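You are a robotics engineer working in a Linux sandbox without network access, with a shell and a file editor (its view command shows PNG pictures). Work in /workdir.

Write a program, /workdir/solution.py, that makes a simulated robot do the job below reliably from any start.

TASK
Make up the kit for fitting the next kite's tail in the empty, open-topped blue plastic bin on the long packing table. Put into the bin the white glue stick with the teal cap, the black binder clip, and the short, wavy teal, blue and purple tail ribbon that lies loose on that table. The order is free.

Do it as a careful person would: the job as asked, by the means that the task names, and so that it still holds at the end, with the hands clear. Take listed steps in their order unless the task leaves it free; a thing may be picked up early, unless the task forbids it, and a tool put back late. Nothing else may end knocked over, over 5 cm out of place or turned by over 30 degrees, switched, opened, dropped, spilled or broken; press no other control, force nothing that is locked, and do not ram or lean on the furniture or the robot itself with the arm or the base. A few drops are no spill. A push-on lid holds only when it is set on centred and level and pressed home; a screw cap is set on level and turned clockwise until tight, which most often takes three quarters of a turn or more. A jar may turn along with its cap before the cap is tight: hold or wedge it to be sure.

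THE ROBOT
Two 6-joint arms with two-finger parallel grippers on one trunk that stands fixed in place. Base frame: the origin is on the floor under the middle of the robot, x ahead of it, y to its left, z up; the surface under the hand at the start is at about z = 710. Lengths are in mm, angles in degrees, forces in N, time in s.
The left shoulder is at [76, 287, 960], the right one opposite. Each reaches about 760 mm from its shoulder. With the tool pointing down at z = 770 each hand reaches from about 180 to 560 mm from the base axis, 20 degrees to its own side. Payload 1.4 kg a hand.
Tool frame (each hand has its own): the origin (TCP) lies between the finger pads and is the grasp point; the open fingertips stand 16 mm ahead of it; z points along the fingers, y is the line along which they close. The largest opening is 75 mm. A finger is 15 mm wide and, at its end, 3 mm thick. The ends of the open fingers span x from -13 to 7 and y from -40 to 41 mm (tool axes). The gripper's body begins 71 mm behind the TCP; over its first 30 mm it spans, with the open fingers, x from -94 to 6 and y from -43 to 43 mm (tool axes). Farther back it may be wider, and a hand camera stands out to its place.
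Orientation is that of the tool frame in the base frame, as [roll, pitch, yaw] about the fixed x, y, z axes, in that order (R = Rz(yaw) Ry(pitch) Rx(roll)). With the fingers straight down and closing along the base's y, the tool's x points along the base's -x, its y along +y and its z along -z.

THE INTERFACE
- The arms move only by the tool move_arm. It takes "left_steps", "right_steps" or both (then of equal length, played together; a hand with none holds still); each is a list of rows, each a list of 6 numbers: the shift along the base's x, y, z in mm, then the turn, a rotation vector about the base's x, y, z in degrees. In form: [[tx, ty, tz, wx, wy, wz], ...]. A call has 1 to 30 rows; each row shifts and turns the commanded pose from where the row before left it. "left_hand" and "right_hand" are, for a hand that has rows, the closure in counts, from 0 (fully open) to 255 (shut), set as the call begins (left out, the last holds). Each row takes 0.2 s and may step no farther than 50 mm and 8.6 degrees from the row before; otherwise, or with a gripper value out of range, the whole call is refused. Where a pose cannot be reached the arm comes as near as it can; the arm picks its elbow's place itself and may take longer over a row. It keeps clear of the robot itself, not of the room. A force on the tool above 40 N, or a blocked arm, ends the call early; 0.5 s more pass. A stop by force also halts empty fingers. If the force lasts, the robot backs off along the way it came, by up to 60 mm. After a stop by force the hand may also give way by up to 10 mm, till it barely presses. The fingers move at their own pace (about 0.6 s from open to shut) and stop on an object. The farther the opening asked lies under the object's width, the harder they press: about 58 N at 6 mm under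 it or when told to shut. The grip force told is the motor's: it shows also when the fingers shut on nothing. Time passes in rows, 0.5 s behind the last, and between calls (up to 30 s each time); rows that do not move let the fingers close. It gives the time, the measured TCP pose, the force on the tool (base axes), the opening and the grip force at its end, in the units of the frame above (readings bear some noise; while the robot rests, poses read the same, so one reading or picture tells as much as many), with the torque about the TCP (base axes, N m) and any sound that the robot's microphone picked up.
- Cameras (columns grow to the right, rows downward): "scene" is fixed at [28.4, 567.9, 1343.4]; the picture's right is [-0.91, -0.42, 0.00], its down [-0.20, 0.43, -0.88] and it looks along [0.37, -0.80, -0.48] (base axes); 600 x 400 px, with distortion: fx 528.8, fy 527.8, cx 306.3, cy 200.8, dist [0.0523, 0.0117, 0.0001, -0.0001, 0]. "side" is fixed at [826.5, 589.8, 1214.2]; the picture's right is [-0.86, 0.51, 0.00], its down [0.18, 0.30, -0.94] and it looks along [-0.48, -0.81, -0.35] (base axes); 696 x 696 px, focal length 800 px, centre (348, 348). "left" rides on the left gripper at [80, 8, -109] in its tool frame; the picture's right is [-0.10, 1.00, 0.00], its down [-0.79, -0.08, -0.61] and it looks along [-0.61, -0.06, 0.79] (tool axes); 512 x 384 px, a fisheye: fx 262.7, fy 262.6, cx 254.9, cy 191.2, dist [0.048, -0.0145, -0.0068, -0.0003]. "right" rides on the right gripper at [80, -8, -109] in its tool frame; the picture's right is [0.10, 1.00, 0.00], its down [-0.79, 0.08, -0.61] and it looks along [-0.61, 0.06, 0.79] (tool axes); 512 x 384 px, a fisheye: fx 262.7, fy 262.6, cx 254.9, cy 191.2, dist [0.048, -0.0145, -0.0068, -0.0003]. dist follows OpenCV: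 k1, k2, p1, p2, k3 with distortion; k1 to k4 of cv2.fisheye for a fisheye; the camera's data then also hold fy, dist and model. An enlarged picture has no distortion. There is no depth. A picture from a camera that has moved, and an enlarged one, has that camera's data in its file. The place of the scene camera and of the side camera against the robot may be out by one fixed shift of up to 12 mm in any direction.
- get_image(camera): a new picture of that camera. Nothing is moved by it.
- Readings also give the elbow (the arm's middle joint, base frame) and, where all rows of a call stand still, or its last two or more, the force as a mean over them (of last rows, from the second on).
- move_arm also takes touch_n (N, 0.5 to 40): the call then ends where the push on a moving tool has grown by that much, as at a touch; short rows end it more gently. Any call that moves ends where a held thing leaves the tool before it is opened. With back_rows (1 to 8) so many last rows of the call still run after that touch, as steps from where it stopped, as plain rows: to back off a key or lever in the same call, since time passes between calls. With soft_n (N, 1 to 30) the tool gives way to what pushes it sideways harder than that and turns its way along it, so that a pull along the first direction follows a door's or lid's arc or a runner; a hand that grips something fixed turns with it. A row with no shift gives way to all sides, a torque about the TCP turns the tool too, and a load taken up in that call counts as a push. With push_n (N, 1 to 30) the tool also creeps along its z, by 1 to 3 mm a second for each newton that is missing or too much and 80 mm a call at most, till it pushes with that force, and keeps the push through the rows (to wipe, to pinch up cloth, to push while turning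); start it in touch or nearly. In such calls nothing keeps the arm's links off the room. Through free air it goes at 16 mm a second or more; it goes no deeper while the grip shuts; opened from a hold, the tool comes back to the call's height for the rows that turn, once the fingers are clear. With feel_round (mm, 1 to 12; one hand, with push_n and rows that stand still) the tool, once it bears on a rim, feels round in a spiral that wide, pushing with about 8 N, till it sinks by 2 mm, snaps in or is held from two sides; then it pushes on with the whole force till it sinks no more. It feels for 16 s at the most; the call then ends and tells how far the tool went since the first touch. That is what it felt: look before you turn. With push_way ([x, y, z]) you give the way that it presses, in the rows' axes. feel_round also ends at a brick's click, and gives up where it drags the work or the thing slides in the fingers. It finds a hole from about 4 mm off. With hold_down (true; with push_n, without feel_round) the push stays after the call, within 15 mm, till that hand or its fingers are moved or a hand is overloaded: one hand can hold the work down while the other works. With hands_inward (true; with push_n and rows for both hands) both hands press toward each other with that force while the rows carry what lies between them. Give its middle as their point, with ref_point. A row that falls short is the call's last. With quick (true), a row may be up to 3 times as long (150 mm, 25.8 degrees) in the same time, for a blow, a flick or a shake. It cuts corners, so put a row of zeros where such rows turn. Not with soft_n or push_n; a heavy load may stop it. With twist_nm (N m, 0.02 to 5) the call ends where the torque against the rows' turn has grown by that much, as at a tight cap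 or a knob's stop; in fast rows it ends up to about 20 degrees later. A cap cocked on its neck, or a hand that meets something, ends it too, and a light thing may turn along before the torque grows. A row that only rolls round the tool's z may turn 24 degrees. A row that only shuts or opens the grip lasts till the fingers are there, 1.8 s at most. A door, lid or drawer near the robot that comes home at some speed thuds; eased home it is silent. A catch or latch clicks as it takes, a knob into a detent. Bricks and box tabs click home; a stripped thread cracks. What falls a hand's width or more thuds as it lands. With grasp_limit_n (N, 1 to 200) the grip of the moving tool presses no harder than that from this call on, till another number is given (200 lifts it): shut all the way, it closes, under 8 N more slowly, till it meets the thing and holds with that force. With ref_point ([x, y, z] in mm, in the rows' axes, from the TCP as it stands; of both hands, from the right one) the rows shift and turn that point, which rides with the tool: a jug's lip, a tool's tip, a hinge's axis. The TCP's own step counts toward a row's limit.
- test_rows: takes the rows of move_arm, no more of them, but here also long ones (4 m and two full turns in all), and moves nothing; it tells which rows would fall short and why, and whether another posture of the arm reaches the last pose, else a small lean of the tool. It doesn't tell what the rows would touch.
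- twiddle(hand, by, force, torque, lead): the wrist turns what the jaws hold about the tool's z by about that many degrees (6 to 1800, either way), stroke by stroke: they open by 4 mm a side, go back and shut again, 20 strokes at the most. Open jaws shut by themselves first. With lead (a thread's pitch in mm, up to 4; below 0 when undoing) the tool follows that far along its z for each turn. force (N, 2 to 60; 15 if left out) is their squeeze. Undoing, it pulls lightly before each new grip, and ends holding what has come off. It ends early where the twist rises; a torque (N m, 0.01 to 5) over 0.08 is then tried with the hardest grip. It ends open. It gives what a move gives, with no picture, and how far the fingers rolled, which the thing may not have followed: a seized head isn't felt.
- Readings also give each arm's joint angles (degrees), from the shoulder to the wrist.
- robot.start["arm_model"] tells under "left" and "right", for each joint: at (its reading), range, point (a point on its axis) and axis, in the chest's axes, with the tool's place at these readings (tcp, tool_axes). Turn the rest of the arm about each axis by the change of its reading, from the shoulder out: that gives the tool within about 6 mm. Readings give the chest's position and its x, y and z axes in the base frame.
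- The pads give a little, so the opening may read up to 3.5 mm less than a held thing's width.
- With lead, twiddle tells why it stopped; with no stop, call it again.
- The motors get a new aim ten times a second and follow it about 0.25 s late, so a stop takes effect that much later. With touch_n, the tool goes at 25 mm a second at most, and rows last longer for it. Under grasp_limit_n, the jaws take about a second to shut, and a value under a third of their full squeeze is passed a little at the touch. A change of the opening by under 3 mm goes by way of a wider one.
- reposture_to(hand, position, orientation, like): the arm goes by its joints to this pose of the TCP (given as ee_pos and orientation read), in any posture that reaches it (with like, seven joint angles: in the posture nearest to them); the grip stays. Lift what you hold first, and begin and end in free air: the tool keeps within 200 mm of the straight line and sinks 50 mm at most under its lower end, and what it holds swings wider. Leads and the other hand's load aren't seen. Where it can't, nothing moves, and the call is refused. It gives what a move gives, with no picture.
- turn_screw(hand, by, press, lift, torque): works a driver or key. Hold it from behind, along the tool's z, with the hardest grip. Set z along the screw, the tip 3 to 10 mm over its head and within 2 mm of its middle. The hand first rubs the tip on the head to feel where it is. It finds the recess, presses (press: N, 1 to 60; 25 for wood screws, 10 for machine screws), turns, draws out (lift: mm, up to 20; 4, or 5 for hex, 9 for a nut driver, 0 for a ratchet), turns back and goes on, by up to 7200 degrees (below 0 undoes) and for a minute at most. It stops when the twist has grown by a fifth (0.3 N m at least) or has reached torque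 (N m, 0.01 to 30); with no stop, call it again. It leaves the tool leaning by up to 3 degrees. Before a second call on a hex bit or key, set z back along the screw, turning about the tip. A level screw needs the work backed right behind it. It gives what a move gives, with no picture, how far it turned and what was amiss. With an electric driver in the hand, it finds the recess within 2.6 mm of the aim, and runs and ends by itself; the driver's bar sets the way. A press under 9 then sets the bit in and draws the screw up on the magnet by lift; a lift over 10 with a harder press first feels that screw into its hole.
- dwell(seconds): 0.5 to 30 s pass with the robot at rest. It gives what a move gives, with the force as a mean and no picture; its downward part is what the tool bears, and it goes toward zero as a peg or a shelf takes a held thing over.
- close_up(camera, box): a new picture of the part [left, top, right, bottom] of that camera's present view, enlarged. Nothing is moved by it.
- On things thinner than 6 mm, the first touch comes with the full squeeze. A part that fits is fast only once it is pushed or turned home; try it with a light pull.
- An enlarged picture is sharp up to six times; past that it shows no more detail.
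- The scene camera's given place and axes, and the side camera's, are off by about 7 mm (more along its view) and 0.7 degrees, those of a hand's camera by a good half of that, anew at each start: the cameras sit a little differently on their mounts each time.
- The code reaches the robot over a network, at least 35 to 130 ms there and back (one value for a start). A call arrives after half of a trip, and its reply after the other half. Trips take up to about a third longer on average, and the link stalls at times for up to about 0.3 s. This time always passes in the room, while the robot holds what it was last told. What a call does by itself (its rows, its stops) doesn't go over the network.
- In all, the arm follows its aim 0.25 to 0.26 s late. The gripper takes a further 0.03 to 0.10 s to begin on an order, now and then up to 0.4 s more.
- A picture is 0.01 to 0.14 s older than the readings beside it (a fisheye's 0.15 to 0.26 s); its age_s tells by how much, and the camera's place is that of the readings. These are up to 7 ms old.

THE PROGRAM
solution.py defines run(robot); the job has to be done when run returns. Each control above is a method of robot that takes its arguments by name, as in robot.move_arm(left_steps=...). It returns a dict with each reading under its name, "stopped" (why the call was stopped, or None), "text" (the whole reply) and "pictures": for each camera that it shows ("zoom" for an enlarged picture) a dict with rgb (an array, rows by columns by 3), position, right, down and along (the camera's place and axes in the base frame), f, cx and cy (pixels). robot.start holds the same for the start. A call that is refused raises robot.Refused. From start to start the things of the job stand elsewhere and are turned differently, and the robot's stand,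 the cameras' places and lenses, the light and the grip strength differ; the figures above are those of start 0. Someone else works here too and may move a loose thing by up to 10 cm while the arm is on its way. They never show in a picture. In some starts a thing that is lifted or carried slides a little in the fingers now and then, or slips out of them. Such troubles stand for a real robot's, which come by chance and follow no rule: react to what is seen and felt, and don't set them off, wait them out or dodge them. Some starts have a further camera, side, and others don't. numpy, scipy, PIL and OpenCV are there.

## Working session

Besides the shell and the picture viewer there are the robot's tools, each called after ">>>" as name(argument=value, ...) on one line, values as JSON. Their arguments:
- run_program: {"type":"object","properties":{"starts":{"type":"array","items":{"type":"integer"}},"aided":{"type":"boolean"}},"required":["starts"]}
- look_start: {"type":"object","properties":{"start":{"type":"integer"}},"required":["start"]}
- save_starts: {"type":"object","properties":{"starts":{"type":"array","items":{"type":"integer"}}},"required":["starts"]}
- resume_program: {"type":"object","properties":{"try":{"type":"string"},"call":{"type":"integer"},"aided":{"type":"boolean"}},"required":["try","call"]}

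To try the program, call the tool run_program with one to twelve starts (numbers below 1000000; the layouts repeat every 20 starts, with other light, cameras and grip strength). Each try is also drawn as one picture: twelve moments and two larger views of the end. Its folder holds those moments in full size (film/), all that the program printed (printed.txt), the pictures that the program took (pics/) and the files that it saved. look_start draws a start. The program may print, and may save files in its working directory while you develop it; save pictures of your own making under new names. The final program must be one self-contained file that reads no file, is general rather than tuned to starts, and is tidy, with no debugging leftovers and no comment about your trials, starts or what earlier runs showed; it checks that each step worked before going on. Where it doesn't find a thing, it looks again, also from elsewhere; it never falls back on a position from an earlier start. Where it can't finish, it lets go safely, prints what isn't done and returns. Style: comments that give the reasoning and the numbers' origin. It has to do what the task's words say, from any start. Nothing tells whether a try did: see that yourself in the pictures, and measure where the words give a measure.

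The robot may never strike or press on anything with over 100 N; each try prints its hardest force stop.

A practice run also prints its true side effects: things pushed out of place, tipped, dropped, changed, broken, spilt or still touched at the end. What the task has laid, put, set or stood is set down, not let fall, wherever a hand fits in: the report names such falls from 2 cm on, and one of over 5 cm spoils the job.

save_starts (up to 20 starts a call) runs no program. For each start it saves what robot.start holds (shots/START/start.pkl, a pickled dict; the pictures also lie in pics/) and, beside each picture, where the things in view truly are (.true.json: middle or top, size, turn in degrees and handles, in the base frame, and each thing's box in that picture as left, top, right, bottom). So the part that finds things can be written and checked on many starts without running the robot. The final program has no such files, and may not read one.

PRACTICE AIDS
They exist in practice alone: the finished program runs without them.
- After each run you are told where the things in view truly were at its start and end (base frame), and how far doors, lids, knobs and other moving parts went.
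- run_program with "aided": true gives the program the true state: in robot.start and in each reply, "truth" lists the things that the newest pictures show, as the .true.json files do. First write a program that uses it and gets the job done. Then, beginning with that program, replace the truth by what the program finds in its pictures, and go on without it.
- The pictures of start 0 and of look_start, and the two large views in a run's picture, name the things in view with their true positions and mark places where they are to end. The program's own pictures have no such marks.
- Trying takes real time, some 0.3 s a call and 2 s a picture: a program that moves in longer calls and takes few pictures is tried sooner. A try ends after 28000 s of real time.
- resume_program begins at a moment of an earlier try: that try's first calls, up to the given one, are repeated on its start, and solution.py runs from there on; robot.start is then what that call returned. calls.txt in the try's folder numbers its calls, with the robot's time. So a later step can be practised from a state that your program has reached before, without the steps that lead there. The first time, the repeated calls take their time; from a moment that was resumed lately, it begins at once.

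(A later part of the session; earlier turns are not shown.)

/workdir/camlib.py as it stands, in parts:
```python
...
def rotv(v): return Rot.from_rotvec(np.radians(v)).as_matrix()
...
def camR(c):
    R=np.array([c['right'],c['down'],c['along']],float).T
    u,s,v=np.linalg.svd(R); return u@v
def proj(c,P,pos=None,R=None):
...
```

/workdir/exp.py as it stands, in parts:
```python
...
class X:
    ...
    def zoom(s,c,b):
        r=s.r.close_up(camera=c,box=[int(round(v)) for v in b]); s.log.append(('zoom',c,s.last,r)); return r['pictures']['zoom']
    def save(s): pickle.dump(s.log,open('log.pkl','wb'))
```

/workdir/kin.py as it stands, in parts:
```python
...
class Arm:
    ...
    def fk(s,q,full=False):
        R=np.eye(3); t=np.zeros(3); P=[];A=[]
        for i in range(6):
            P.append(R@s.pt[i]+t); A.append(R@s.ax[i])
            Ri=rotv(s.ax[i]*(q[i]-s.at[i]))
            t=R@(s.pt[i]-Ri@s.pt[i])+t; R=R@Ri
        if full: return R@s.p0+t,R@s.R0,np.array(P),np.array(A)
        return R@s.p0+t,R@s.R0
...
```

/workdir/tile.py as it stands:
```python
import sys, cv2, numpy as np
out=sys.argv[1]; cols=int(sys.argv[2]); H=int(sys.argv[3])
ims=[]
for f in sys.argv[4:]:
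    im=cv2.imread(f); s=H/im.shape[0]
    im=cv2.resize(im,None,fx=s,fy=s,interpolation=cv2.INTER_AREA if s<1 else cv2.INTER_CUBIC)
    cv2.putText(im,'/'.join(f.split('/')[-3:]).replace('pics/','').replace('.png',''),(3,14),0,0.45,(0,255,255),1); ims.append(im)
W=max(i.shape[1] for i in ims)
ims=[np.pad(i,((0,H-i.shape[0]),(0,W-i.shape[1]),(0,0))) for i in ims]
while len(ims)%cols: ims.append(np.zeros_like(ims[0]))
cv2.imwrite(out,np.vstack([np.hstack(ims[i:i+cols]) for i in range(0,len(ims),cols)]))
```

>>> run_program(starts=[0], aided=true)

```text
start 0: the program ran to its end; ended at 97 s after 64 calls; force stops 0; side effects: none; picture: runs/003_start0/film.png
truly, at the start (base frame, mm): glue stick middle [324.0, 16.0, 758.0], turned -91.0 degrees; bin marked TAILS middle [604.0, -15.0, 773.0], turned 93.0 degrees; binder clip middle [308.0, -96.0, 718.0], turned -156.0 degrees; curled ribbon middle [422.0, 39.0, 714.0]; kite rod middle [545.0, 224.0, 711.0]
truly, at the end (base frame, mm): glue stick middle [324.0, 16.0, 758.0], turned -91.0 degrees; bin marked TAILS middle [604.0, -15.0, 773.0], turned 93.0 degrees; binder clip middle [308.0, -96.0, 718.0], turned -156.0 degrees; curled ribbon middle [422.0, 39.0, 714.0]; long rainbow tail middle [496.0, 340.0, 695.0]; kite rod middle [497.0, 426.0, 711.0]; kite rod middle [545.0, 224.0, 711.0]; kite rod middle [541.0, 471.0, 711.0]; crumpled tissue middle [388.0, 662.0, 717.0]; packed kite middle [658.0, -354.0, 746.0]; kite with tails middle [620.0, 429.0, 710.0]; packed kite middle [645.0, -296.0, 746.0]; kite rod middle [553.0, -560.0, 711.0]
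-2.1 -0.9  2.8] [-0.  -0.3 -0.3] F [-6.1, -3.5, -1.6] [-7.54, -4.6, -1.72] gap 74.6 0.1 stop None []
 right t 54.6 pos [557.3 -21.6 906.2] err [-2.7 -1.6  6.2] [ 0.  -0.3 -0.3] F [-4.1, -1.2, -0.3] [-4.78, -2.52, -0.44] gap 74.6 0.0 stop None []
 right t 57.7 pos [540.1 -20.2 892.5] err [ 0.1 -0.2 -7.5] [ 0.1  0.8 -0.2] F [4.4, 2.8, -0.3] [5.32, 4.11, -0.18] gap 74.6 0.1 stop None []
 right t 59.8 pos [404.7  38.5 874.1] err [ 4.7 -1.5 -5.9] [-0.3  0.   0.1] F [4.2, 3.9, -0.2] [4.94, 5.75, -0.03] gap 74.6 0.1 stop None []
 right t 64.1 pos [ 280.6 -331.5  981.3] err [ 0.6 -1.5  1.3] [-0.5  0.1  0.6] F [2.9, 0.6, 1.2] [4.51, -0.54, 1.99] gap 74.6 0.0 stop None []
 left t 66.3 pos [298.2 152.8 950.2] err [-1.8  2.8  0.2] [-0.2 -0.1 -0.6] F [-3.4, 1.8, -0.8] [-4.01, 2.39, -1.82] gap 74.9 0.0 stop None []
 left t 68.2 pos [328.5  41.9 950.7] err [-1.5  1.9  0.7] [-0.6 -0.4 -0.6] F [-4.7, 3.9, -1.8] [-4.71, 4.4, -2.11] gap 74.9 0.1 stop None []
 left t 69.9 pos [330.1  39.8 884. ] err [ 0.1 -0.2  4. ] [-0.7 -0.5 -0.5] F [0.2, -0.5, 1.9] [0.42, -0.62, 1.8] gap 74.9 0.0 stop None []
 left t 72.2 pos [328.9  41.3 881. ] err [-1.1  1.3  1. ] [-0.3 -0.1  0.3] F [-2.5, 3.0, 0.0] [-1.82, 2.3, -0.73] gap 74.9 0.1 stop None []
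 left t 74.5 pos [328.9  41.2 876.1] err [-1.1  1.2 -3.9] [0.4 0.4 0.4] F [1.9, -2.1, -0.2] [2.7, -3.04, -0.11] gap 74.9 0.1 stop None []
 left t 79.2 pos [327.4  39.1 876.7] err [-2.6 -0.9 -3.3] [ 0.3  0.4 -0.9] F [2.1, -1.6, -1.0] [2.07, -1.74, -0.51] gap 74.9 0.1 stop None []
 left t 81.7 pos [330.1  39.8 881.9] err [ 0.1 -0.2  1.9] [-0.1 -0.8 -0.1] F [-6.0, 2.1, -0.4] [-6.98, 3.95, -0.42] gap 74.9 0.1 stop None []
 left t 84.0 pos [398.8  41.1 895.4] err [-1.2  1.1 -4.6] [ 0.4  0.6 -0.3] F [2.7, -0.4, -0.1] [2.61, -1.71, -0.21] gap 74.9 0.1 stop None []
 left t 85.9 pos [478.9  21.1 924.3] err [-1.1  1.1  4.3] [-0.2 -0.8 -0. ] F [-4.8, 3.1, -1.5] [-6.59, 4.22, -2.31] gap 74.9 0.0 stop None []
 left t 87.6 pos [560.1  19.2 904.3] err [ 0.1 -0.8  4.3] [-0.1 -0.5  0.2] F [-8.0, 3.8, -3.3] [-9.71, 5.1, -2.64] gap 74.9 0.1 stop None []
 left t 90.7 pos [539.2  20.  892.6] err [-0.8  0.  -7.4] [-0.1  0.8  0.1] F [5.4, -4.4, -0.1] [5.02, -4.27, 0.06] gap 74.9 0.1 stop None []
 left t 92.8 pos [399.4 -39.3 875. ] err [-0.6  0.7 -5. ] [ 0.4  0.3 -0.3] F [2.7, -4.2, -0.3] [3.49, -4.78, -0.21] gap 74.9 0.0 stop None []
 left t 97.1 pos [281.9 331.4 978.9] err [ 1.9  1.4 -1.1] [ 0.3 -0.2 -0.9] F [3.7, 0.3, 0.7] [4.04, 0.6, 1.82] gap 74.9 0.1 stop None []
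```

```bash
cd /workdir; head -12 runs/003_start0/printed.txt | cut -c1-200; ls runs/003_start0/pics/*.png | tr '\n' ' '; python3 tile.py view/a.png 2 696 $(ls runs/003_start0/pics/*zoom.png | head -4); python3 tile.py view/b.png 4 384 $(ls runs/003_start0/pics/*right.png | tail -12)
```

```text
 right t 2.3 pos [ 280.8 -332.3  981.7] err [ 0.8 -2.3  1.7] [-0.3  0.3 -0.2] F [3.3, 0.8, 1.7] [4.24, -0.33, 1.7] gap 74.6 0.1 stop None []
 left t 4.7 pos [405.3 137.2 942.5] err [-3.  -1.7  2.2] [-0.2  0.4 -0.6] F [-4.0, 1.4, -1.3] [-4.73, 2.66, -1.87] gap 75.1 0.0 stop None []
 left t 10.9 pos [422.3 152.5 943.9] err [ 1.1 -0.4 -2.6] [-0.   0.3  0.5] F [1.7, -1.9, 0.1] [2.52, -1.69, 0.45] gap 75.1 0.0 stop None []
 left t 14.7 pos [406.1 153.2 945.6] err [-1.3  0.5  2.2] [-0.1 -0.2 -0.8] F [-4.3, 0.7, -1.4] [-3.59, 1.92, -0.69] gap 75.1 0.1 stop None []
UNREACHABLE left [422.06989459 139.08846008 943.43935362] [ 30.  14.  99.  63. 108. 166.] -48.282311765229
 left t 18.4 pos [407.4 139.5 937.5] err [-0.9  0.6 -2.8] [ 0.5  0.6 -0.9] F [3.4, -2.3, 0.3] [5.25, -3.53, 1.52] gap 0.3 40.9 stop None []
 left t 24.6 pos [419.9 154.9 943.7] err [-1.3  2.  -2.8] [0.1 0.4 0.4] F [3.6, -2.8, 0.4] [4.25, -2.79, 0.28] gap 0.3 40.8 stop None []
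 left t 28.4 pos [406.3 152.2 943.1] err [-1.1 -0.5 -0.3] [-0.1 -0.  -0.7] F [-3.5, 1.6, -1.1] [-4.98, 3.18, -1.56] gap 0.3 40.7 stop None []
UNREACHABLE left [422.06989459 139.08846008 943.43935362] [ 30.  14.  99.  63. 108. 166.] -48.282311765229
 left t 31.1 pos [284.3 328.8 979.2] err [ 4.3 -1.2 -0.8] [ 0.2 -0.2 -0.8] F [2.2, 0.6, 1.4] [3.59, 0.1, 1.76] gap 74.9 0.1 stop None []
 right t 33.3 pos [ 298.7 -149.4  952.8] err [-1.3  0.6  2.8] [0.3 0.2 0.4] F [-3.4, -3.0, -1.6] [-4.65, -2.12, -1.83] gap 74.6 0.1 stop None []
 right t 35.2 pos [330.  -41.8 953.4] err [ 0.  -1.8  3.4] [ 0.8 -0.1  0.3] F [-3.5, -4.7, -1.2] [-5.52, -4.82, -2.79] gap 74.6 0.1 stop None []
runs/003_start0/pics/000_left.png runs/003_start0/pics/000_right.png runs/003_start0/pics/000_scene.png runs/003_start0/pics/000_side.png runs/003_start0/pics/003_zoom.png runs/003_start0/pics/006_zoom.png runs/003_start0/pics/008_zoom.png runs/003_start0/pics/011_zoom.png runs/003_start0/pics/014_zoom.png runs/003_start0/pics/016_zoom.png runs/003_start0/pics/020_right.png runs/003_start0/pics/022_right.png runs/003_start0/pics/025_right.png runs/003_start0/pics/027_right.png runs/003_start0/pics/029_right.png runs/003_start0/pics/032_right.png runs/003_start0/pics/034_right.png runs/003_start0/pics/036_right.png runs/003_start0/pics/039_right.png runs/003_start0/pics/041_right.png runs/003_start0/pics/043_right.png runs/003_start0/pics/046_right.png runs/003_start0/pics/050_left.png runs/003_start0/pics/052_left.png runs/003_start0/pics/054_left.png runs/003_start0/pics/057_left.png runs/003_start0/pics/059_left.png runs/003_start0/pics/062_left.png runs/003_start0/pics/064_left.png runs/003_start0/pics/066_left.png runs/003_start0/pics/069_left.png runs/003_start0/pics/071_left.png runs/003_start0/pics/073_left.png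 runs/003_start0/pics/076_left.png 
```

View /workdir/view/a.png

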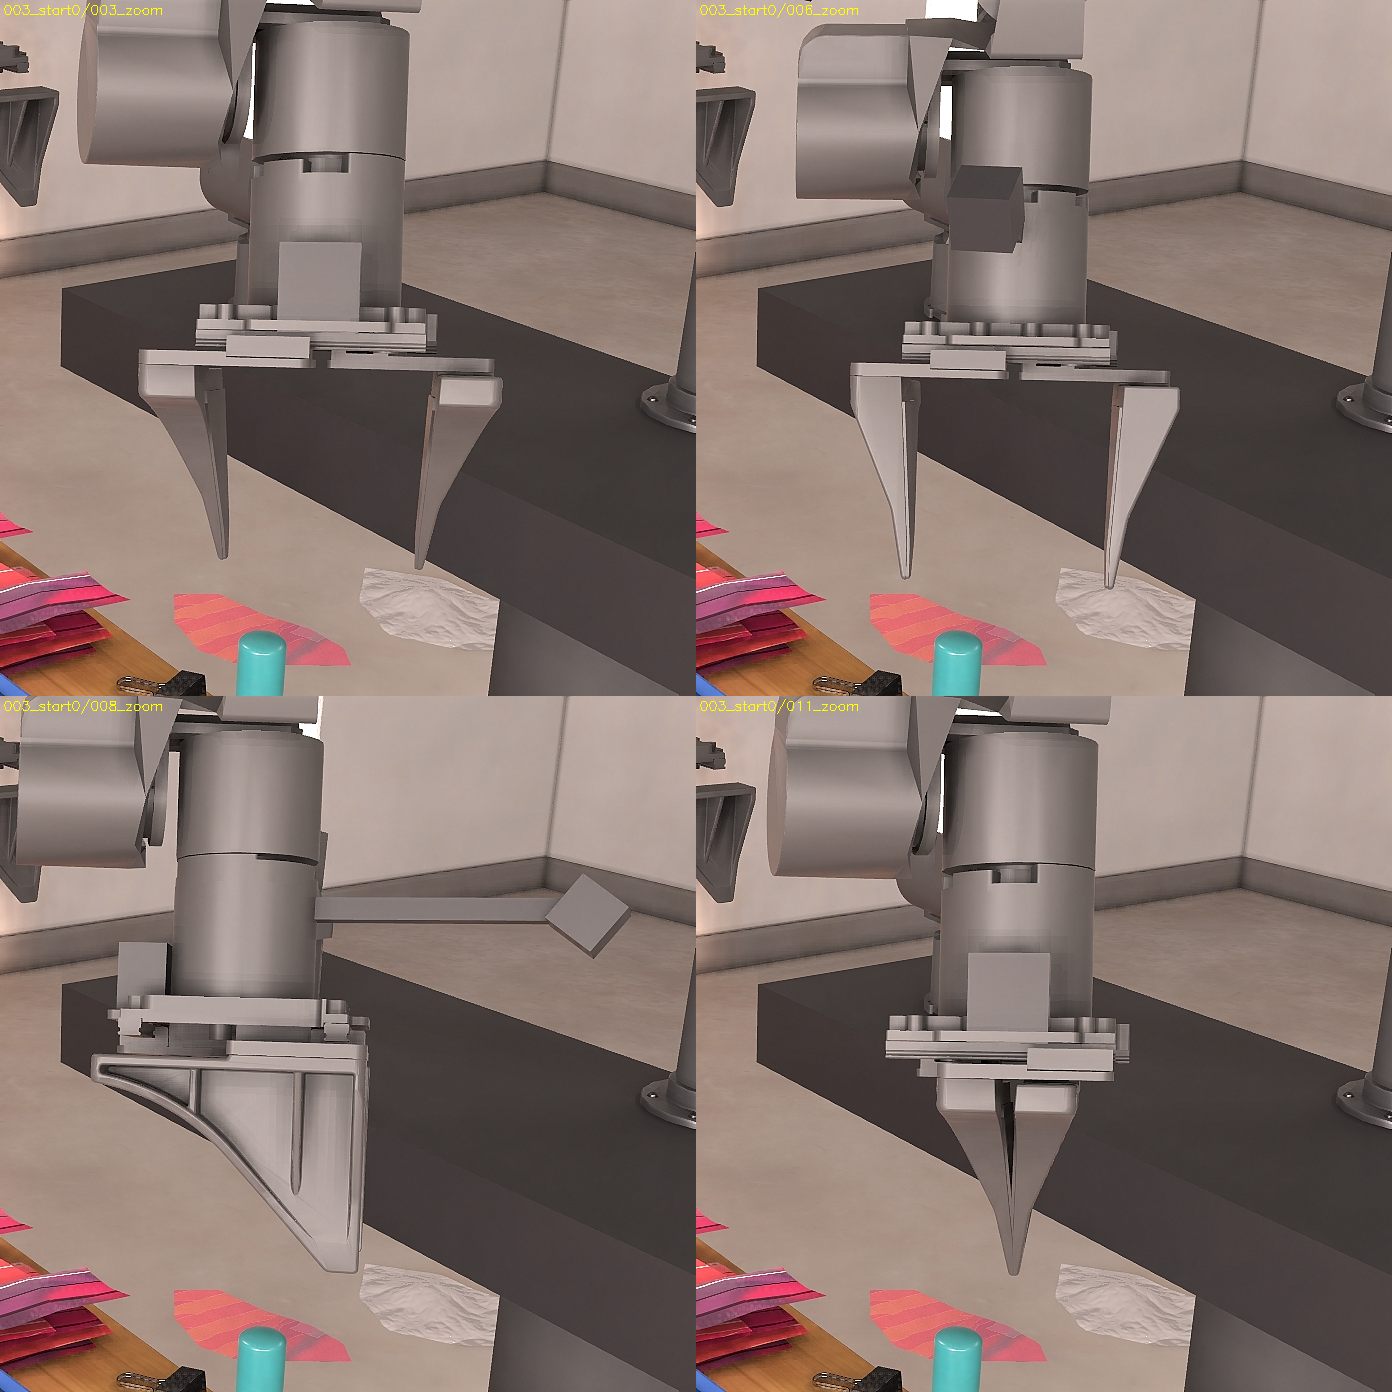

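View /workdir/view/b.png

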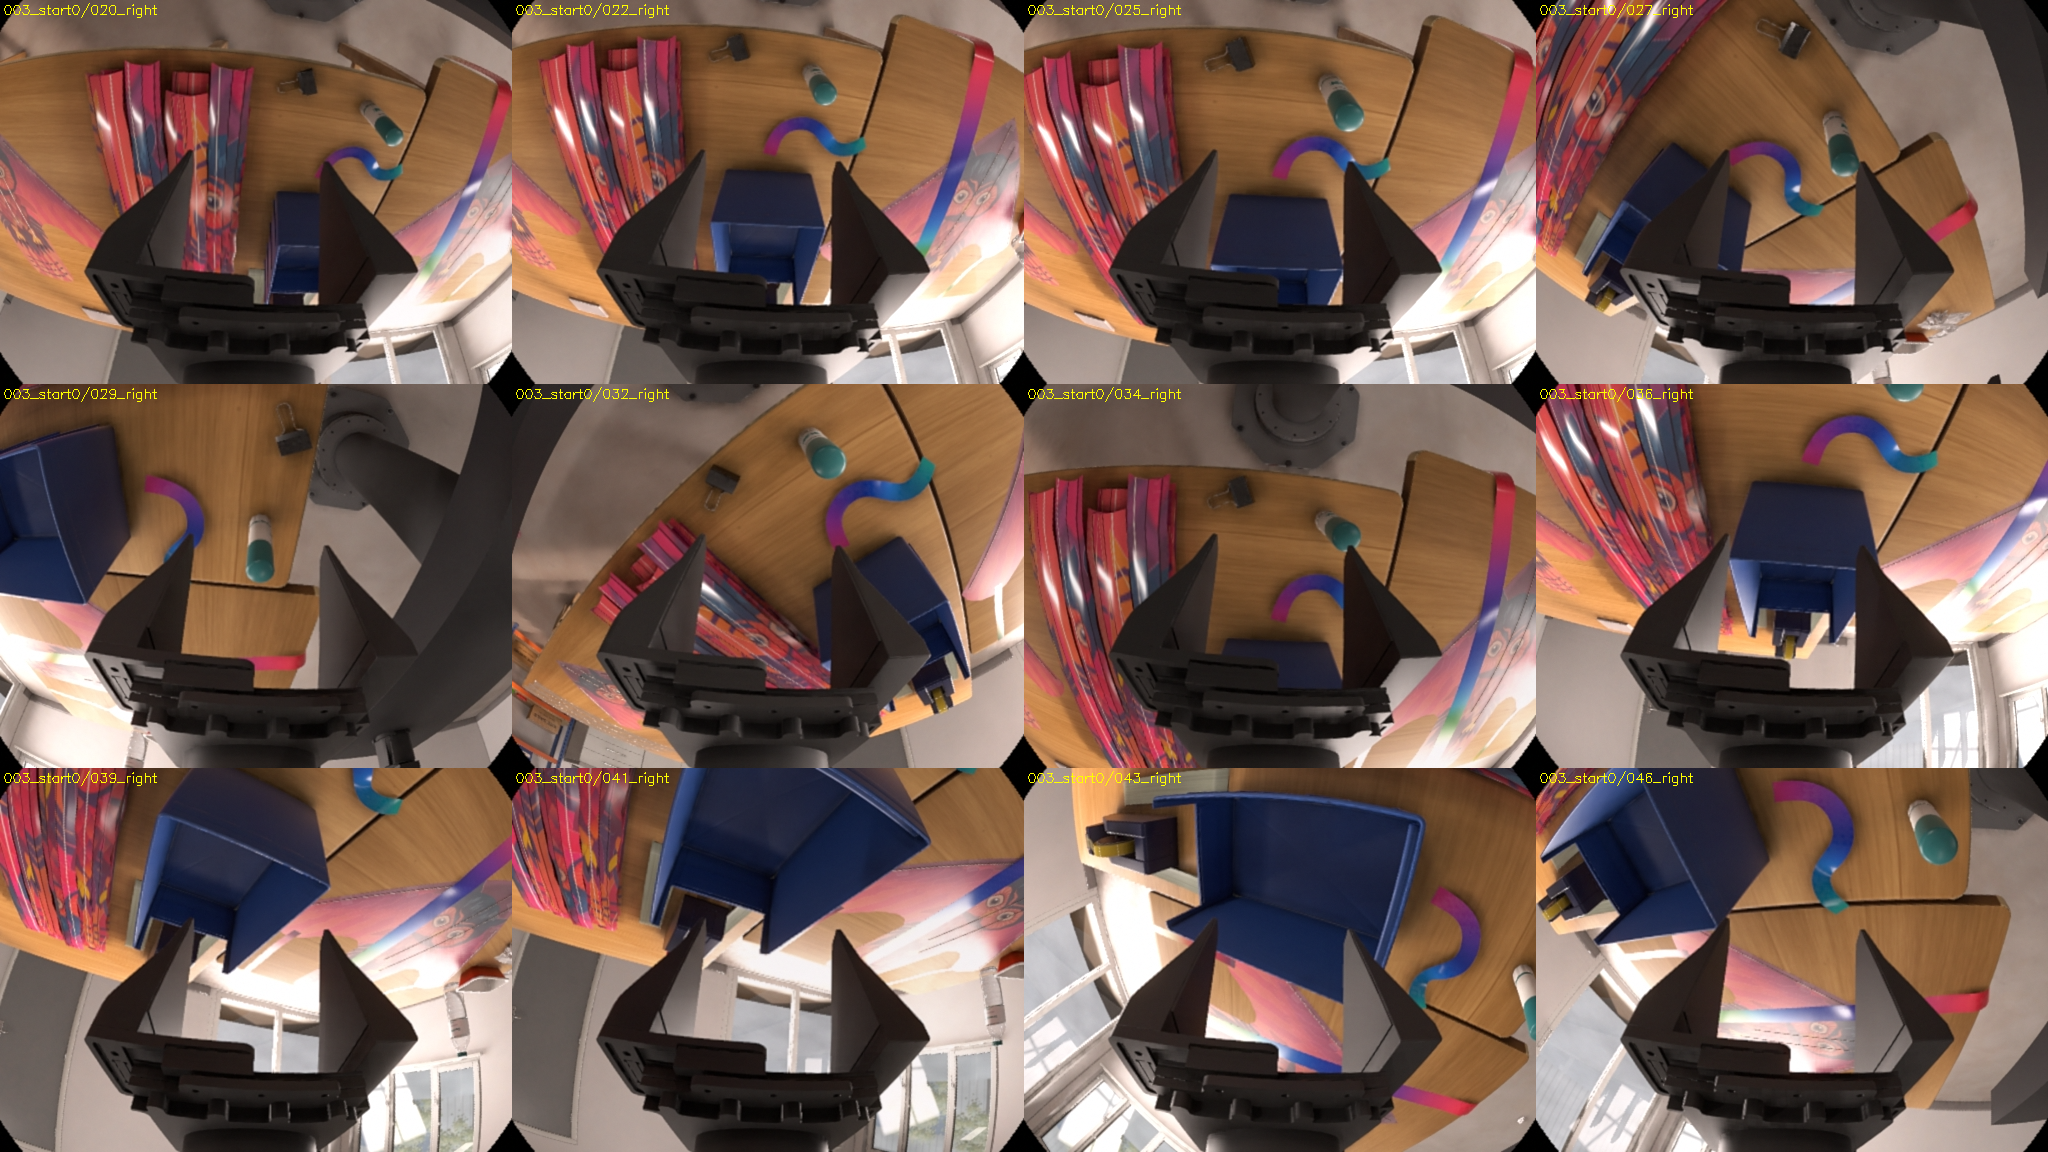

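```bash
cd /workdir; cat >> camlib.py <<'E'
def rays(c,uv,R=None):
    R=camR(c) if R is None else R
    uv=np.asarray(uv,float); x=(uv[...,0]-c['cx'])/c['f']; y=(uv[...,1]-c['cy'])/c.get('fy',c['f'])
    m=c.get('model')
    if m=='fisheye':
        td=np.hypot(x,y)+1e-9; k=c['dist']; th=td.copy()
        for _ in range(8): th=td/(1+k[0]*th**2+k[1]*th**4+k[2]*th**6+k[3]*th**8)
        d=np.stack([np.sin(th)*x/td,np.sin(th)*y/td,np.cos(th)],-1)
    else:
        if m=='radial':
            k=c['dist']; x0,y0=x,y
            for _ in range(6):
                r2=x*x+y*y; g=1+k[0]*r2+k[1]*r2*r2; x,y=x0/g,y0/g
        d=np.stack([x,y,np.ones_like(x)],-1); d/=np.linalg.norm(d,axis=-1,keepdims=True)
    return d@R.T
def onplane(c,uv,z,pos=None,R=None):
    pos=np.array(c['position']) if pos is None else pos; d=rays(c,uv,R)
    return pos+d*((z-pos[2])/d[...,2])[...,None]
def ortho(c,z=710,x=(150,900),y=(-500,600),res=1.0,pos=None,R=None,img=None):
    X,Y=np.meshgrid(np.arange(x[1],x[0],-res),np.arange(y[1],y[0],-res),indexing='ij')
    P=np.stack([X,Y,np.full_like(X,z)],-1); u=proj(c,P,pos,R).astype(np.float32)
    pos=np.array(c['position']) if pos is None else pos; R=camR(c) if R is None else R
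    bad=((P-pos)@R[:,2])<0.25*np.linalg.norm(P-pos,axis=-1); u[bad]=-10
    return cv2.remap(c['rgb'] if img is None else img,u[...,0],u[...,1],cv2.INTER_LINEAR),P
E
cat > sfm.py <<'E'
import pickle,sys,numpy as np,cv2
from camlib import *
from scipy.sparse import lil_matrix
np.set_printoptions(precision=1,suppress=True,linewidth=200)
L=pickle.load(open(sys.argv[1]+'/log.pkl','rb'))
V=[(h,L[0][1],L[0][1]['pictures'][h]) for h in('left','right')]+[(e[1],e[2],e[3]['pictures'][e[1]]) for e in L if e[0]=='img' and e[1] in('left','right')]
masks={}
for h in('left','right'):
    S=np.array([v[2]['rgb'].max(2) for v in V if v[0]==h])
    m=(np.percentile(S,85,axis=0)>95).astype(np.uint8); m[270:,90:430]=0
    masks[h]=cv2.erode(m,np.ones((7,7)))
sift=cv2.SIFT_create(contrastThreshold=0.008,edgeThreshold=15); F=[]
for h,r,c in V:
    o,P=ortho(c); m,_=ortho(c,img=masks[h]); m=cv2.erode(m,np.ones((9,9)))
    m[np.linalg.norm(P-c['position'],axis=-1)>750]=0
    k,d=sift.detectAndCompute(cv2.cvtColor(o,cv2.COLOR_RGB2GRAY),m)
    pt=np.array([p.pt for p in k]); W=np.c_[900-pt[:,1],600-pt[:,0],np.full(len(pt),710)]
    d=np.sqrt(d/d.sum(1,keepdims=True))
    F.append((W,proj(c,W),d))
pairs=[]
for i in range(len(V)):
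    for j in range(i):
        D=2-2*F[i][2]@F[j][2].T; D[np.linalg.norm(F[i][0][:,None]-F[j][0][None],axis=-1)>90]=4
        b=D.argmin(1); s=np.sort(D,1); ok=(s[:,0]<0.6*s[:,1])&(D.argmin(0)[b]==np.arange(len(b)))&(s[:,0]<0.3)
        a=np.nonzero(ok)[0]
        if len(a)<12: continue
        H,inl=cv2.findHomography(F[i][0][a,:2],F[j][0][b[a],:2],cv2.RANSAC,2.0)
        if H is None or inl.sum()<10: continue
        a=a[inl[:,0]>0]; pairs.append((i,j,rays(V[i][2],F[i][1][a],np.eye(3)),rays(V[j][2],F[j][1][b[a]],np.eye(3))))
print(len(pairs),sum(len(p[2]) for p in pairs),[sum(len(p[2]) for p in pairs if k in p[:2]) for k in range(len(V))])
R0=[camR(v[2]) for v in V]; p0=[np.array(v[2]['position']) for v in V]
def res(x):
    x=x.reshape(-1,6); Rs=[rotv(x[k,3:])@R0[k] for k in range(len(V))]; ps=[p0[k]+x[k,:3] for k in range(len(V))]; out=[]
    for i,j,a,b in pairs:
        da=a@Rs[i].T; db=b@Rs[j].T; ta=(710-ps[i][2])/da[:,2]; tb=(710-ps[j][2])/db[:,2]
        e=(ps[i]+da*ta[:,None]-ps[j]-db*tb[:,None])[:,:2]/((ta+tb)/2/262/np.abs(da[:,2]*db[:,2])**.25)[:,None]
        out.append(e.ravel())
    out.append((x/[15,15,15,6,6,6]).ravel())
    return np.concatenate(out)
n=len(res(np.zeros(6*len(V)))); S=lil_matrix((n,6*len(V))); o=0
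for i,j,a,b in pairs: S[o:o+2*len(a),6*i:6*i+6]=1; S[o:o+2*len(a),6*j:6*j+6]=1; o+=2*len(a)
for k in range(6*len(V)): S[o+k,k]=1
x=np.zeros(6*len(V))
for fs in (5,1,0.5):
    r=least_squares(res,x,loss='cauchy',f_scale=fs,max_nfev=25,x_scale=np.tile([5,5,5,1,1,1],len(V))); x=r.x
print('median res',np.median(np.abs(r.fun)))
x=x.reshape(-1,6)
pickle.dump([(v[0],v[1],v[2],p0[k]+x[k,:3],rotv(x[k,3:])@R0[k]) for k,v in enumerate(V)],open(sys.argv[1]+'/sfm.pkl','wb'))
for k,(h,r,c) in enumerate(V):
    d=np.array(r[h+'_ee_pos'])-p0[k]
    print(h,np.array(r[h+'_joint angles']),'cam',x[k],'tcp',x[k,:3]+rotv(x[k,3:])@d-d)
os_=[];ms=[]
for k,(h,r,c) in enumerate(V):
    os_.append(ortho(c,pos=p0[k]+x[k,:3],R=rotv(x[k,3:])@R0[k])[0]); ms.append(ortho(c,pos=p0[k]+x[k,:3],R=rotv(x[k,3:])@R0[k],img=masks[h])[0])
A=np.array(os_,np.float32); A[np.array(ms)==0]=np.nan
cv2.imwrite('view/ortho.png',np.nan_to_num(np.nanmedian(A,0))[:,:,::-1])
E
time python3 sfm.py runs/003_start0 2>&1 | grep -v Warn
```

```text
[ WARN:0@170.675] global loadsave.cpp:1063 imwrite_ Unsupported depth image for selected encoder is fallbacked to CV_8U.
207 5794 [299, 635, 481, 1008, 915, 554, 252, 654, 650, 710, 421, 218, 198, 420, 485, 742, 700, 257, 91, 411, 581, 612, 88, 72, 57, 77]
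median res 0.37232445233970507
left [38.8  6.2  0.  87.5 86.  90.3 38.6] cam [ 10.9 -21.   26.6   7.6   4.8   1.9] tcp [ 1.5 -3.5 20.2]
right [28.4 11.8  0.  81.  87.2 89.6 28.1] cam [  1.5 -14.5  12.3   1.7   0.2   2.1] tcp [ 0.6 -8.4 12.3]
right [27.9 10.8  0.  99.  70.2 89.6 27.5] cam [  2.6 -12.8   8.3   1.9   0.7   2. ] tcp [ 0.8 -6.4  7.7]
right [39.2 30.   0.  72.6 76.8 89.4 38.9] cam [-1.7 -5.4  4.8  2.  -0.1  2.1] tcp [-1.9  1.4  5.5]
right [39.6 32.   0.  84.9 62.1 89.4 39.3] cam [-2.5 -0.5  0.8  1.9 -0.   1.9] tcp [-3.   5.8  1.3]
right [43.7 34.8  0.  81.4 63.5 89.9 -0.5] cam [ 1.3 -3.   1.9  2.3 -0.   2. ] tcp [-1.   3.2  4.6]
right [ 48.2  33.1   0.   85.5  62.   89.9 -41.5] cam [-3.3  7.7 -2.9  2.1 -0.9  1.6] tcp [-3.8 11.5 -0. ]
right [37.3 27.1  0.  94.7 58.7 89.9 81.8] cam [-2.8 -2.2  3.3  2.4  1.   2.7] tcp [-2.5  5.5  0.3]
right [35.4 49.1  0.  63.  84.1 78.9 34. ] cam [-0.7  0.1 -1.7  2.2 -0.5  2.6] tcp [-0.   7.  -0.9]
right [ 38.5  29.8   0.   85.3  49.8 101.9  36.7] cam [-3.1  2.  -0.9  1.6  0.1  1.8] tcp [-3.6  7.8 -0.8]
right [34.4 39.6  0.  65.1 50.3 94.2  8.7] cam [-8.1  6.4 -4.9  1.6 -1.2  1.4] tcp [-8.3 10.6 -1.2]
right [29.7 54.8  0.  43.5 51.4 92.5  4.2] cam [-2.2  9.8 -5.2  1.2 -0.7  1.2] tcp [-2.8 13.2 -2.5]
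right [ 39.   53.5   0.   52.8  50.2 107.9 -54.5] cam [-13.5  10.7  -2.8   1.5  -1.4   0.5] tcp [-11.9  13.6   0.5]
right [ 50.   46.8   0.   63.6  55.2 100.9 -20.3] cam [-4.4  7.5 -2.1  1.9 -0.6  1.7] tcp [-6.  12.2  1.4]
left [ 27.5  10.3   0.  100.   69.5  89.9  26.9] cam [  6.  -11.7  21.8   7.3   5.1   1.9] tcp [-4.1  5.2 14.9]
left [39.5 29.5  0.  73.8 75.9 89.8 38.9] cam [ 5.5 -9.9  5.   7.1  3.5  1.6] tcp [-1.3  6.  -0.1]
left [39.6 31.8  0.  85.6 61.7 89.8 39.1] cam [ 2.9 -3.5  0.5  7.   3.5  1.5] tcp [-3.8 12.2 -4.7]
left [43.9 34.6  0.  82.  63.1 89.9 -0.8] cam [ 2.8 -0.5 10.   7.4  3.2  1.6] tcp [-2.1 15.7  0. ]
left [ 48.4  33.1   0.   85.7  61.8  90.  -41.2] cam [-6.  15.8  4.7  5.2  0.3  0.9] tcp [-5.3 25.9 -2. ]
left [37.6 27.   0.  94.9 58.7 89.9 81.6] cam [  0.7  -2.5 -10.5   6.1   2.9   1. ] tcp [-5.7 10.  -7.5]
left [35.4 49.2  0.  62.9 83.7 79.  33.8] cam [ 2.5 -6.1  1.1  6.9  3.3  0.5] tcp [-5.1  9.9 -1.1]
left [ 38.7  29.5   0.   86.   49.3 102.2  36.7] cam [ 2.6  0.8 -5.4  6.8  3.5  2.1] tcp [ -2.2  14.3 -12.2]
left [34.3 39.2  0.  65.5 49.8 94.1  8.3] cam [ 2.7  0.4 -8.5  6.6  3.5  2.4] tcp [  0.6  12.9 -20.8]
left [29.7 55.9  0.  42.1 51.6 92.5  4.2] cam [ -0.1   5.4 -20.6   5.5   2.5   3.6] tcp [  0.8  17.8 -30.5]
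left [ 39.1  53.4   0.   53.   50.2 107.9 -54.4] cam [-7.9 18.8  1.9  4.4  0.4  1.4] tcp [-6.7 27.7 -4.2]
left [ 50.5  46.3   0.   64.2  55.5 100.9 -19.9] cam [ 6.8  4.1 -4.6  7.3  2.7  2.3] tcp [  5.4  18.9 -16.9]
real	2m51.169s
user	3m14.936s
sys	0m11.640s
```

View /workdir/view/ortho.png

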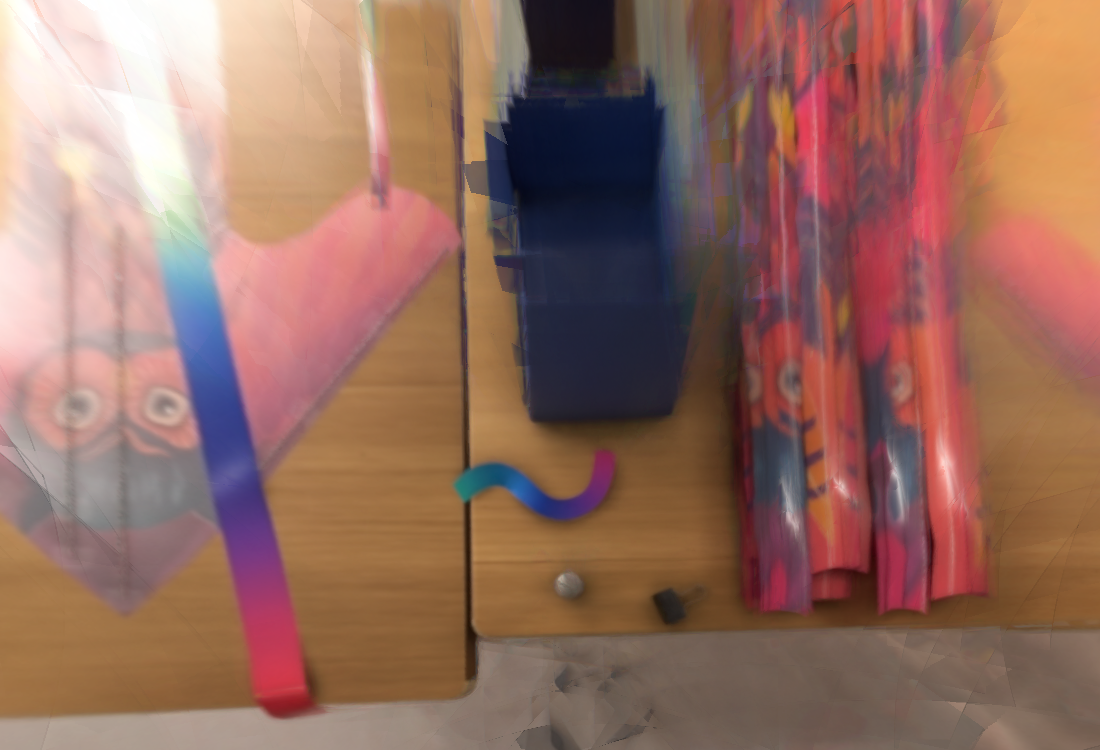

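```bash
cd /workdir; python3 - <<'E'
s=open('sfm.py').read()
s=s.replace("a=a[inl[:,0]>0]; pairs.append((i,j,rays(V[i][2],F[i][1][a],np.eye(3)),rays(V[j][2],F[j][1][b[a]],np.eye(3))))",
"a=a[inl[:,0]>0]; w=F[i][0][a]; flat=((w[:,1]>150)&(w[:,0]>230))|(w[:,1]<-470)|((w[:,1]>-110)&(w[:,0]<460)&(w[:,0]>350)); pairs.append((i,j,rays(V[i][2],F[i][1][a],np.eye(3)),rays(V[j][2],F[j][1][b[a]],np.eye(3)),flat))")
i=s.index('def res(x):'); j=s.index("print('median res'")
s=s[:i]+'''I=np.concatenate([np.full(len(p[2]),p[0]) for p in pairs]); J=np.concatenate([np.full(len(p[2]),p[1]) for p in pairs])
A=np.vstack([p[2] for p in pairs]); B=np.vstack([p[3] for p in pairs]); FL=np.concatenate([p[4] for p in pairs]); print(FL.sum())
R0=np.array(R0); p0=np.array(p0)
def res(x):
    x=x.reshape(-1,6); Rs=rotv(x[:,3:])@R0; ps=p0+x[:,:3]
    da=np.einsum('nij,nj->ni',Rs[I],A); db=np.einsum('nij,nj->ni',Rs[J],B); ta=(710-ps[I,2])/da[:,2]; tb=(710-ps[J,2])/db[:,2]
    e=(ps[I]+da*ta[:,None]-ps[J]-db*tb[:,None])[:,:2]/((ta+tb)/2/262/np.abs(da[:,2]*db[:,2])**.25)[:,None]
    t=ps[J]-ps[I]; n=np.cross(t,da); n/=np.linalg.norm(n,axis=1)[:,None]; ep=(n*db).sum(1)*262/1.4
    e=np.where(FL[:,None],e,np.c_[ep,0*ep])
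    return np.r_[e.ravel(),(x/[30,30,30,10,10,10]).ravel()]
x=np.zeros(6*len(V))
for fs in (10,5,2,1,1,0.5,0.5,0.5,0.5,0.5,0.5):
    f=res(x); Jm=np.array([(res(x+1e-3*e)-f)/1e-3 for e in np.eye(len(x))]).T
    w=1/np.sqrt(1+(f/fs)**2); w[-len(x):]=1
    x=x-np.linalg.lstsq(Jm*w[:,None],f*w,rcond=None)[0]
class r: fun=f[f!=0]
'''+s[j:]
open('sfm.py','w').write(s)
E
time python3 sfm.py runs/003_start0 2>&1 | grep -v -i Warn; python3 -c "
import cv2
im=cv2.imread('view/ortho.png')[380:660,420:740]; im=cv2.resize(im,None,fx=3,fy=3,interpolation=cv2.INTER_CUBIC)
for x,y in [(324,16),(308,-96),(408,117),(417,-24),(459,-34),(426,128),(482.7,53.7),(490.6,-96)]:
    cv2.drawMarker(im,(int((600-y-420)*3+1),int((900-x-380)*3+1)),(0,255,0),0,12)
cv2.imwrite('view/a.png',im)"
```

```text
207 5794 [299, 635, 481, 1008, 915, 554, 252, 654, 650, 710, 421, 218, 198, 420, 485, 742, 700, 257, 91, 411, 581, 612, 88, 72, 57, 77]
2941
median res 0.20126073000051628
left [38.8  6.2  0.  87.5 86.  90.3 38.6] cam [ 0.7 -0.9 -0.8  3.5  1.1  0. ] tcp [-1.5  5.9 -2.6]
right [28.4 11.8  0.  81.  87.2 89.6 28.1] cam [-3.4 -1.2  3.8 -0.8 -1.7  1. ] tcp [-0.3 -1.3  6.2]
right [27.9 10.8  0.  99.  70.2 89.6 27.5] cam [-2.2 -1.5  3.9 -0.8 -1.7  0.9] tcp [ 0.8 -1.7  6.1]
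right [39.2 30.   0.  72.6 76.8 89.4 38.9] cam [-2.4 -0.1  1.8 -0.8 -1.7  0.9] tcp [ 0.7 -0.4  4.2]
right [39.6 32.   0.  84.9 62.1 89.4 39.3] cam [-1.8 -0.3  1.2 -0.9 -1.7  0.8] tcp [ 1.3 -0.8  3.5]
right [43.7 34.8  0.  81.4 63.5 89.9 -0.5] cam [ 0.1  0.7  2.8 -0.6 -1.9  0.8] tcp [2.8 0.3 3.9]
right [ 48.2  33.1   0.   85.5  62.   89.9 -41.5] cam [ 0.5  3.4  4.  -0.3 -1.8  0.9] tcp [2.7 2.7 3.5]
right [37.3 27.1  0.  94.7 58.7 89.9 81.8] cam [-4.4  0.3  1.4 -1.  -1.2  1.2] tcp [-1.  -0.2  3.6]
right [35.4 49.1  0.  63.  84.1 78.9 34. ] cam [-1.3  0.7 -0.7 -0.5 -2.   1.3] tcp [3.1 0.4 0.7]
right [ 38.5  29.8   0.   85.3  49.8 101.9  36.7] cam [-2.8 -0.3  1.7 -1.1 -1.5  0.7] tcp [-0.9 -0.5  4.6]
right [34.4 39.6  0.  65.1 50.3 94.2  8.7] cam [-3.9  0.9  2.9 -1.1 -1.8  0.6] tcp [-2.5  0.9  5.2]
right [29.7 54.8  0.  43.5 51.4 92.5  4.2] cam [-3.   0.4  3.7 -1.2 -1.6  0.5] tcp [-2.   0.2  5.5]
right [ 39.   53.5   0.   52.8  50.2 107.9 -54.5] cam [-2.2  2.4  4.1 -0.5 -1.3  0.6] tcp [-0.8  2.   4.4]
right [ 50.   46.8   0.   63.6  55.2 100.9 -20.3] cam [-1.5  2.6  2.7 -0.7 -1.8  0.8] tcp [0.1 2.2 3.3]
left [ 27.5  10.3   0.  100.   69.5  89.9  26.9] cam [ 0.2 -1.7 -1.4  3.3  1.6  0.1] tcp [-2.8  4.7 -3.9]
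left [39.5 29.5  0.  73.8 75.9 89.8 38.9] cam [ 1.9 -2.2 -2.7  3.5  1.1  0.1] tcp [-0.2  4.7 -4.7]
left [39.6 31.8  0.  85.6 61.7 89.8 39.1] cam [ 1.6 -1.4 -4.   3.6  1.1  0.1] tcp [-0.5  5.7 -6. ]
left [43.9 34.6  0.  82.  63.1 89.9 -0.8] cam [1.5 2.2 0.2 3.8 0.5 0.1] tcp [ 0.7  9.6 -4.2]
left [ 48.4  33.1   0.   85.7  61.8  90.  -41.2] cam [5.5 0.9 1.7 4.6 0.4 0.3] tcp [ 5.1  9.9 -4.2]
left [37.6 27.   0.  94.9 58.7 89.9 81.6] cam [ 2.  -3.2 -9.2  3.1  1.3 -0.2] tcp [-0.1  2.4 -7.7]
left [35.4 49.2  0.  62.9 83.7 79.  33.8] cam [ 0.3 -3.6 -2.1  3.5  1.  -0.8] tcp [-2.1  3.8 -3.1]
left [ 38.7  29.5   0.   86.   49.3 102.2  36.7] cam [ 1.7  0.2 -6.8  3.5  1.2  0.6] tcp [ 0.1  6.1 -9.4]
left [34.3 39.2  0.  65.5 49.8 94.1  8.3] cam [-0.2 -1.9 -5.9  3.4  1.4  0.8] tcp [ -1.1   3.4 -11.7]
left [29.7 55.9  0.  42.1 51.6 92.5  4.2] cam [ 0.7 -3.1 -4.9  3.4  2.1  1. ] tcp [ -0.4   2.2 -12.3]
left [ 39.1  53.4   0.   53.   50.2 107.9 -54.4] cam [ 6.3  2.9 -2.   3.8  1.3  1.1] tcp [ 5.5 10.5 -8.1]
left [ 50.5  46.3   0.   64.2  55.5 100.9 -19.9] cam [ 6.2  3.7 -1.   4.1  0.6  0.4] tcp [ 5.8 11.  -7.4]
real	1m7.904s
user	1m18.877s
sys	0m10.045s
```

View /workdir/view/a.png

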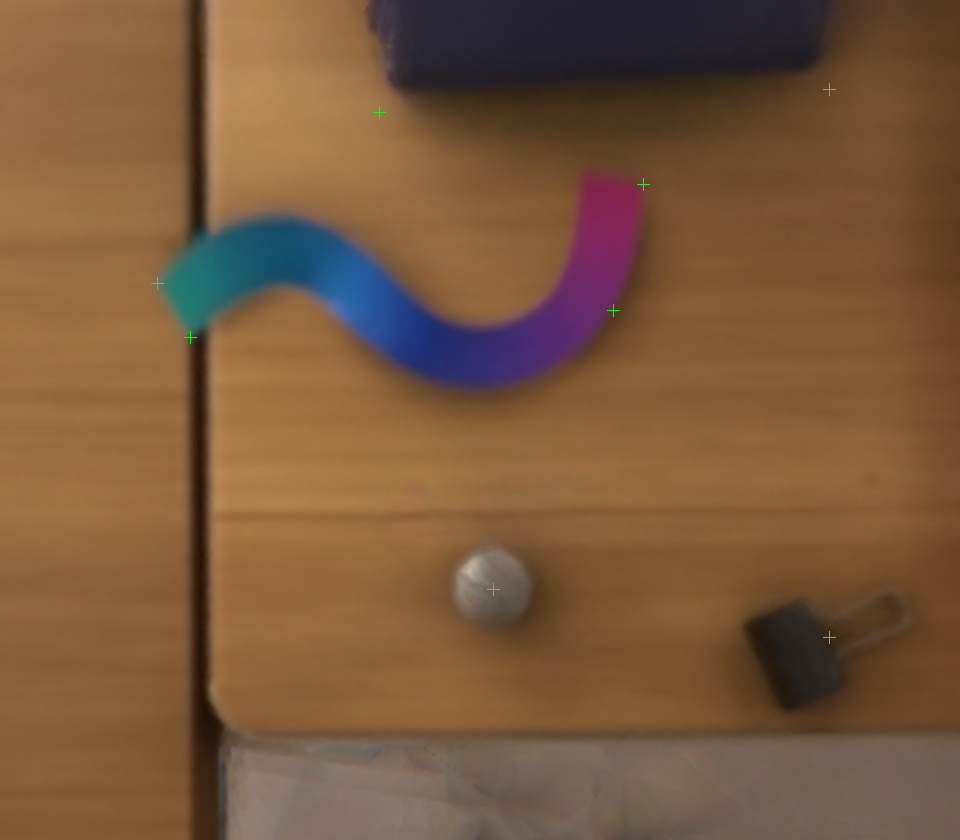

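```bash
cd /workdir; cat > fitmodel.py <<'E'
import pickle,sys,numpy as np
from camlib import *
from kin import Arm
np.set_printoptions(precision=1,suppress=True,linewidth=200)
V=pickle.load(open(sys.argv[1]+'/sfm.pkl','rb')); st=pickle.load(open(sys.argv[1]+'/log.pkl','rb'))[0][1]
for h in('left','right'):
    a=Arm(st,h); W=[v for v in V if v[0]==h]
    def model(x,r,c):
        q=np.array(r[h+'_joint angles'])[a.idx]; p,R=a.fk(q); p2,R2=a.fk(q+x[:6])
        pc=R.T@(c['position']-p)+x[6:9]; Rc=rotv(x[9:12])@R.T@camR(c)
        return p2+R2@pc+x[12:15],R2@Rc
    def res(x):
        o=[]
        for _,r,c,p,R in W:
            pm,Rm=model(x,r,c); o.append(np.r_[p-pm,5*Rot.from_matrix(R@Rm.T).as_rotvec(degrees=True)])
        return np.r_[np.concatenate(o),x/np.array([2,2,2,3,3,3,4,4,4,.4,.4,.4,1,1,1])]
    r=least_squares(res,np.zeros(15),loss='soft_l1'); print(h,r.x); print(r.fun[:-15].reshape(-1,6)/[1,1,1,5,5,5])
E
python3 fitmodel.py runs/003_start0
cat > solution.py <<'E'
import sys; sys.path.insert(0,'/workdir')
from exp import *
from camlib import proj
def run(robot):
    x=X(robot); T={t['name']:t for t in robot.start['truth']}
    for cam in ('side','scene'):
        c=robot.start['pictures'][cam]; H,W=c['rgb'].shape[:2]
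        for n,rad in (('bin marked TAILS',160),('curled ribbon',95),('binder clip',45),('glue stick',60)):
            if cam=='scene' and n in('binder clip','glue stick'): continue
            p=np.array(T[n]['centre']); u=proj(c,p); r=rad*c['f']/np.linalg.norm(p-c['position'])
            x.zoom(cam,[max(0,u[0]-r),max(0,u[1]-r),min(W,u[0]+r),min(H,u[1]+r)])
    x.save()
E
```

```text
left [ 0.1  1.1 -1.3  3.3  2.3  0.1  3.6 -0.1  5.6  0.1  0.3  0.   5.5 -4.5  0.2]
[[-0.7  0.5  1.3 -0.  -0.   0. ]
 [-0.8  0.  -0.7 -0.  -0.3  0.1]
 [ 0.9 -1.   1.3 -0.   0.   0.1]
 [ 0.4  0.   0.2  0.1 -0.   0.1]
 [-0.8  1.1 -0.1 -0.1 -0.4  0.1]
 [ 0.3 -1.2 -0.2  0.5 -0.   0.3]
 [-0.1  0.6  0.6 -0.3  0.2 -0.2]
 [ 0.8 -1.3 -0.3  0.  -0.4 -0.2]
 [-0.8  0.4 -0.8  0.   0.   0.1]
 [-1.5 -2.2 -0.7  0.  -0.2 -0.2]
 [ 0.6 -3.5  1.8  0.2  0.2 -0.1]
 [ 1.9  0.5 -0.6  0.   0.2  0.1]
 [ 2.3  0.8 -0.   0.2  0.2 -0.2]]
right [ 0.4  0.2 -0.4 -0.3  1.3 -0.6  0.4 -0.8 -3.3  0.2 -0.3  0.  -2.8  0.2 -0.2]
[[-1.6 -0.2  2.   0.3 -0.2 -0.1]
 [-0.8 -0.6  2.   0.3 -0.1 -0.1]
 [-0.   0.2  0.6  0.  -0.1 -0.1]
 [ 0.5 -0.2  0.  -0.  -0.  -0.2]
 [ 0.4 -0.  -0.1 -0.2 -0.1 -0.2]
 [-0.1  0.5 -1.  -0.2 -0.2 -0.2]
 [-0.5 -0.5  0.4  0.   0.2  0.2]
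 [ 0.9  1.1 -1.4  0.1 -0.5 -0.1]
 [-0.3 -0.7 -0.2 -0.1  0.1  0.1]
 [-1.8  0.8  0.1 -0.2 -0.1  0.3]
 [-0.3  0.2  0.9 -0.2  0.1  0.3]
 [ 1.  -0.7 -2.7  0.1  0.2 -0. ]
 [ 0.3  0.8 -2.  -0.4 -0.   0.1]]
```

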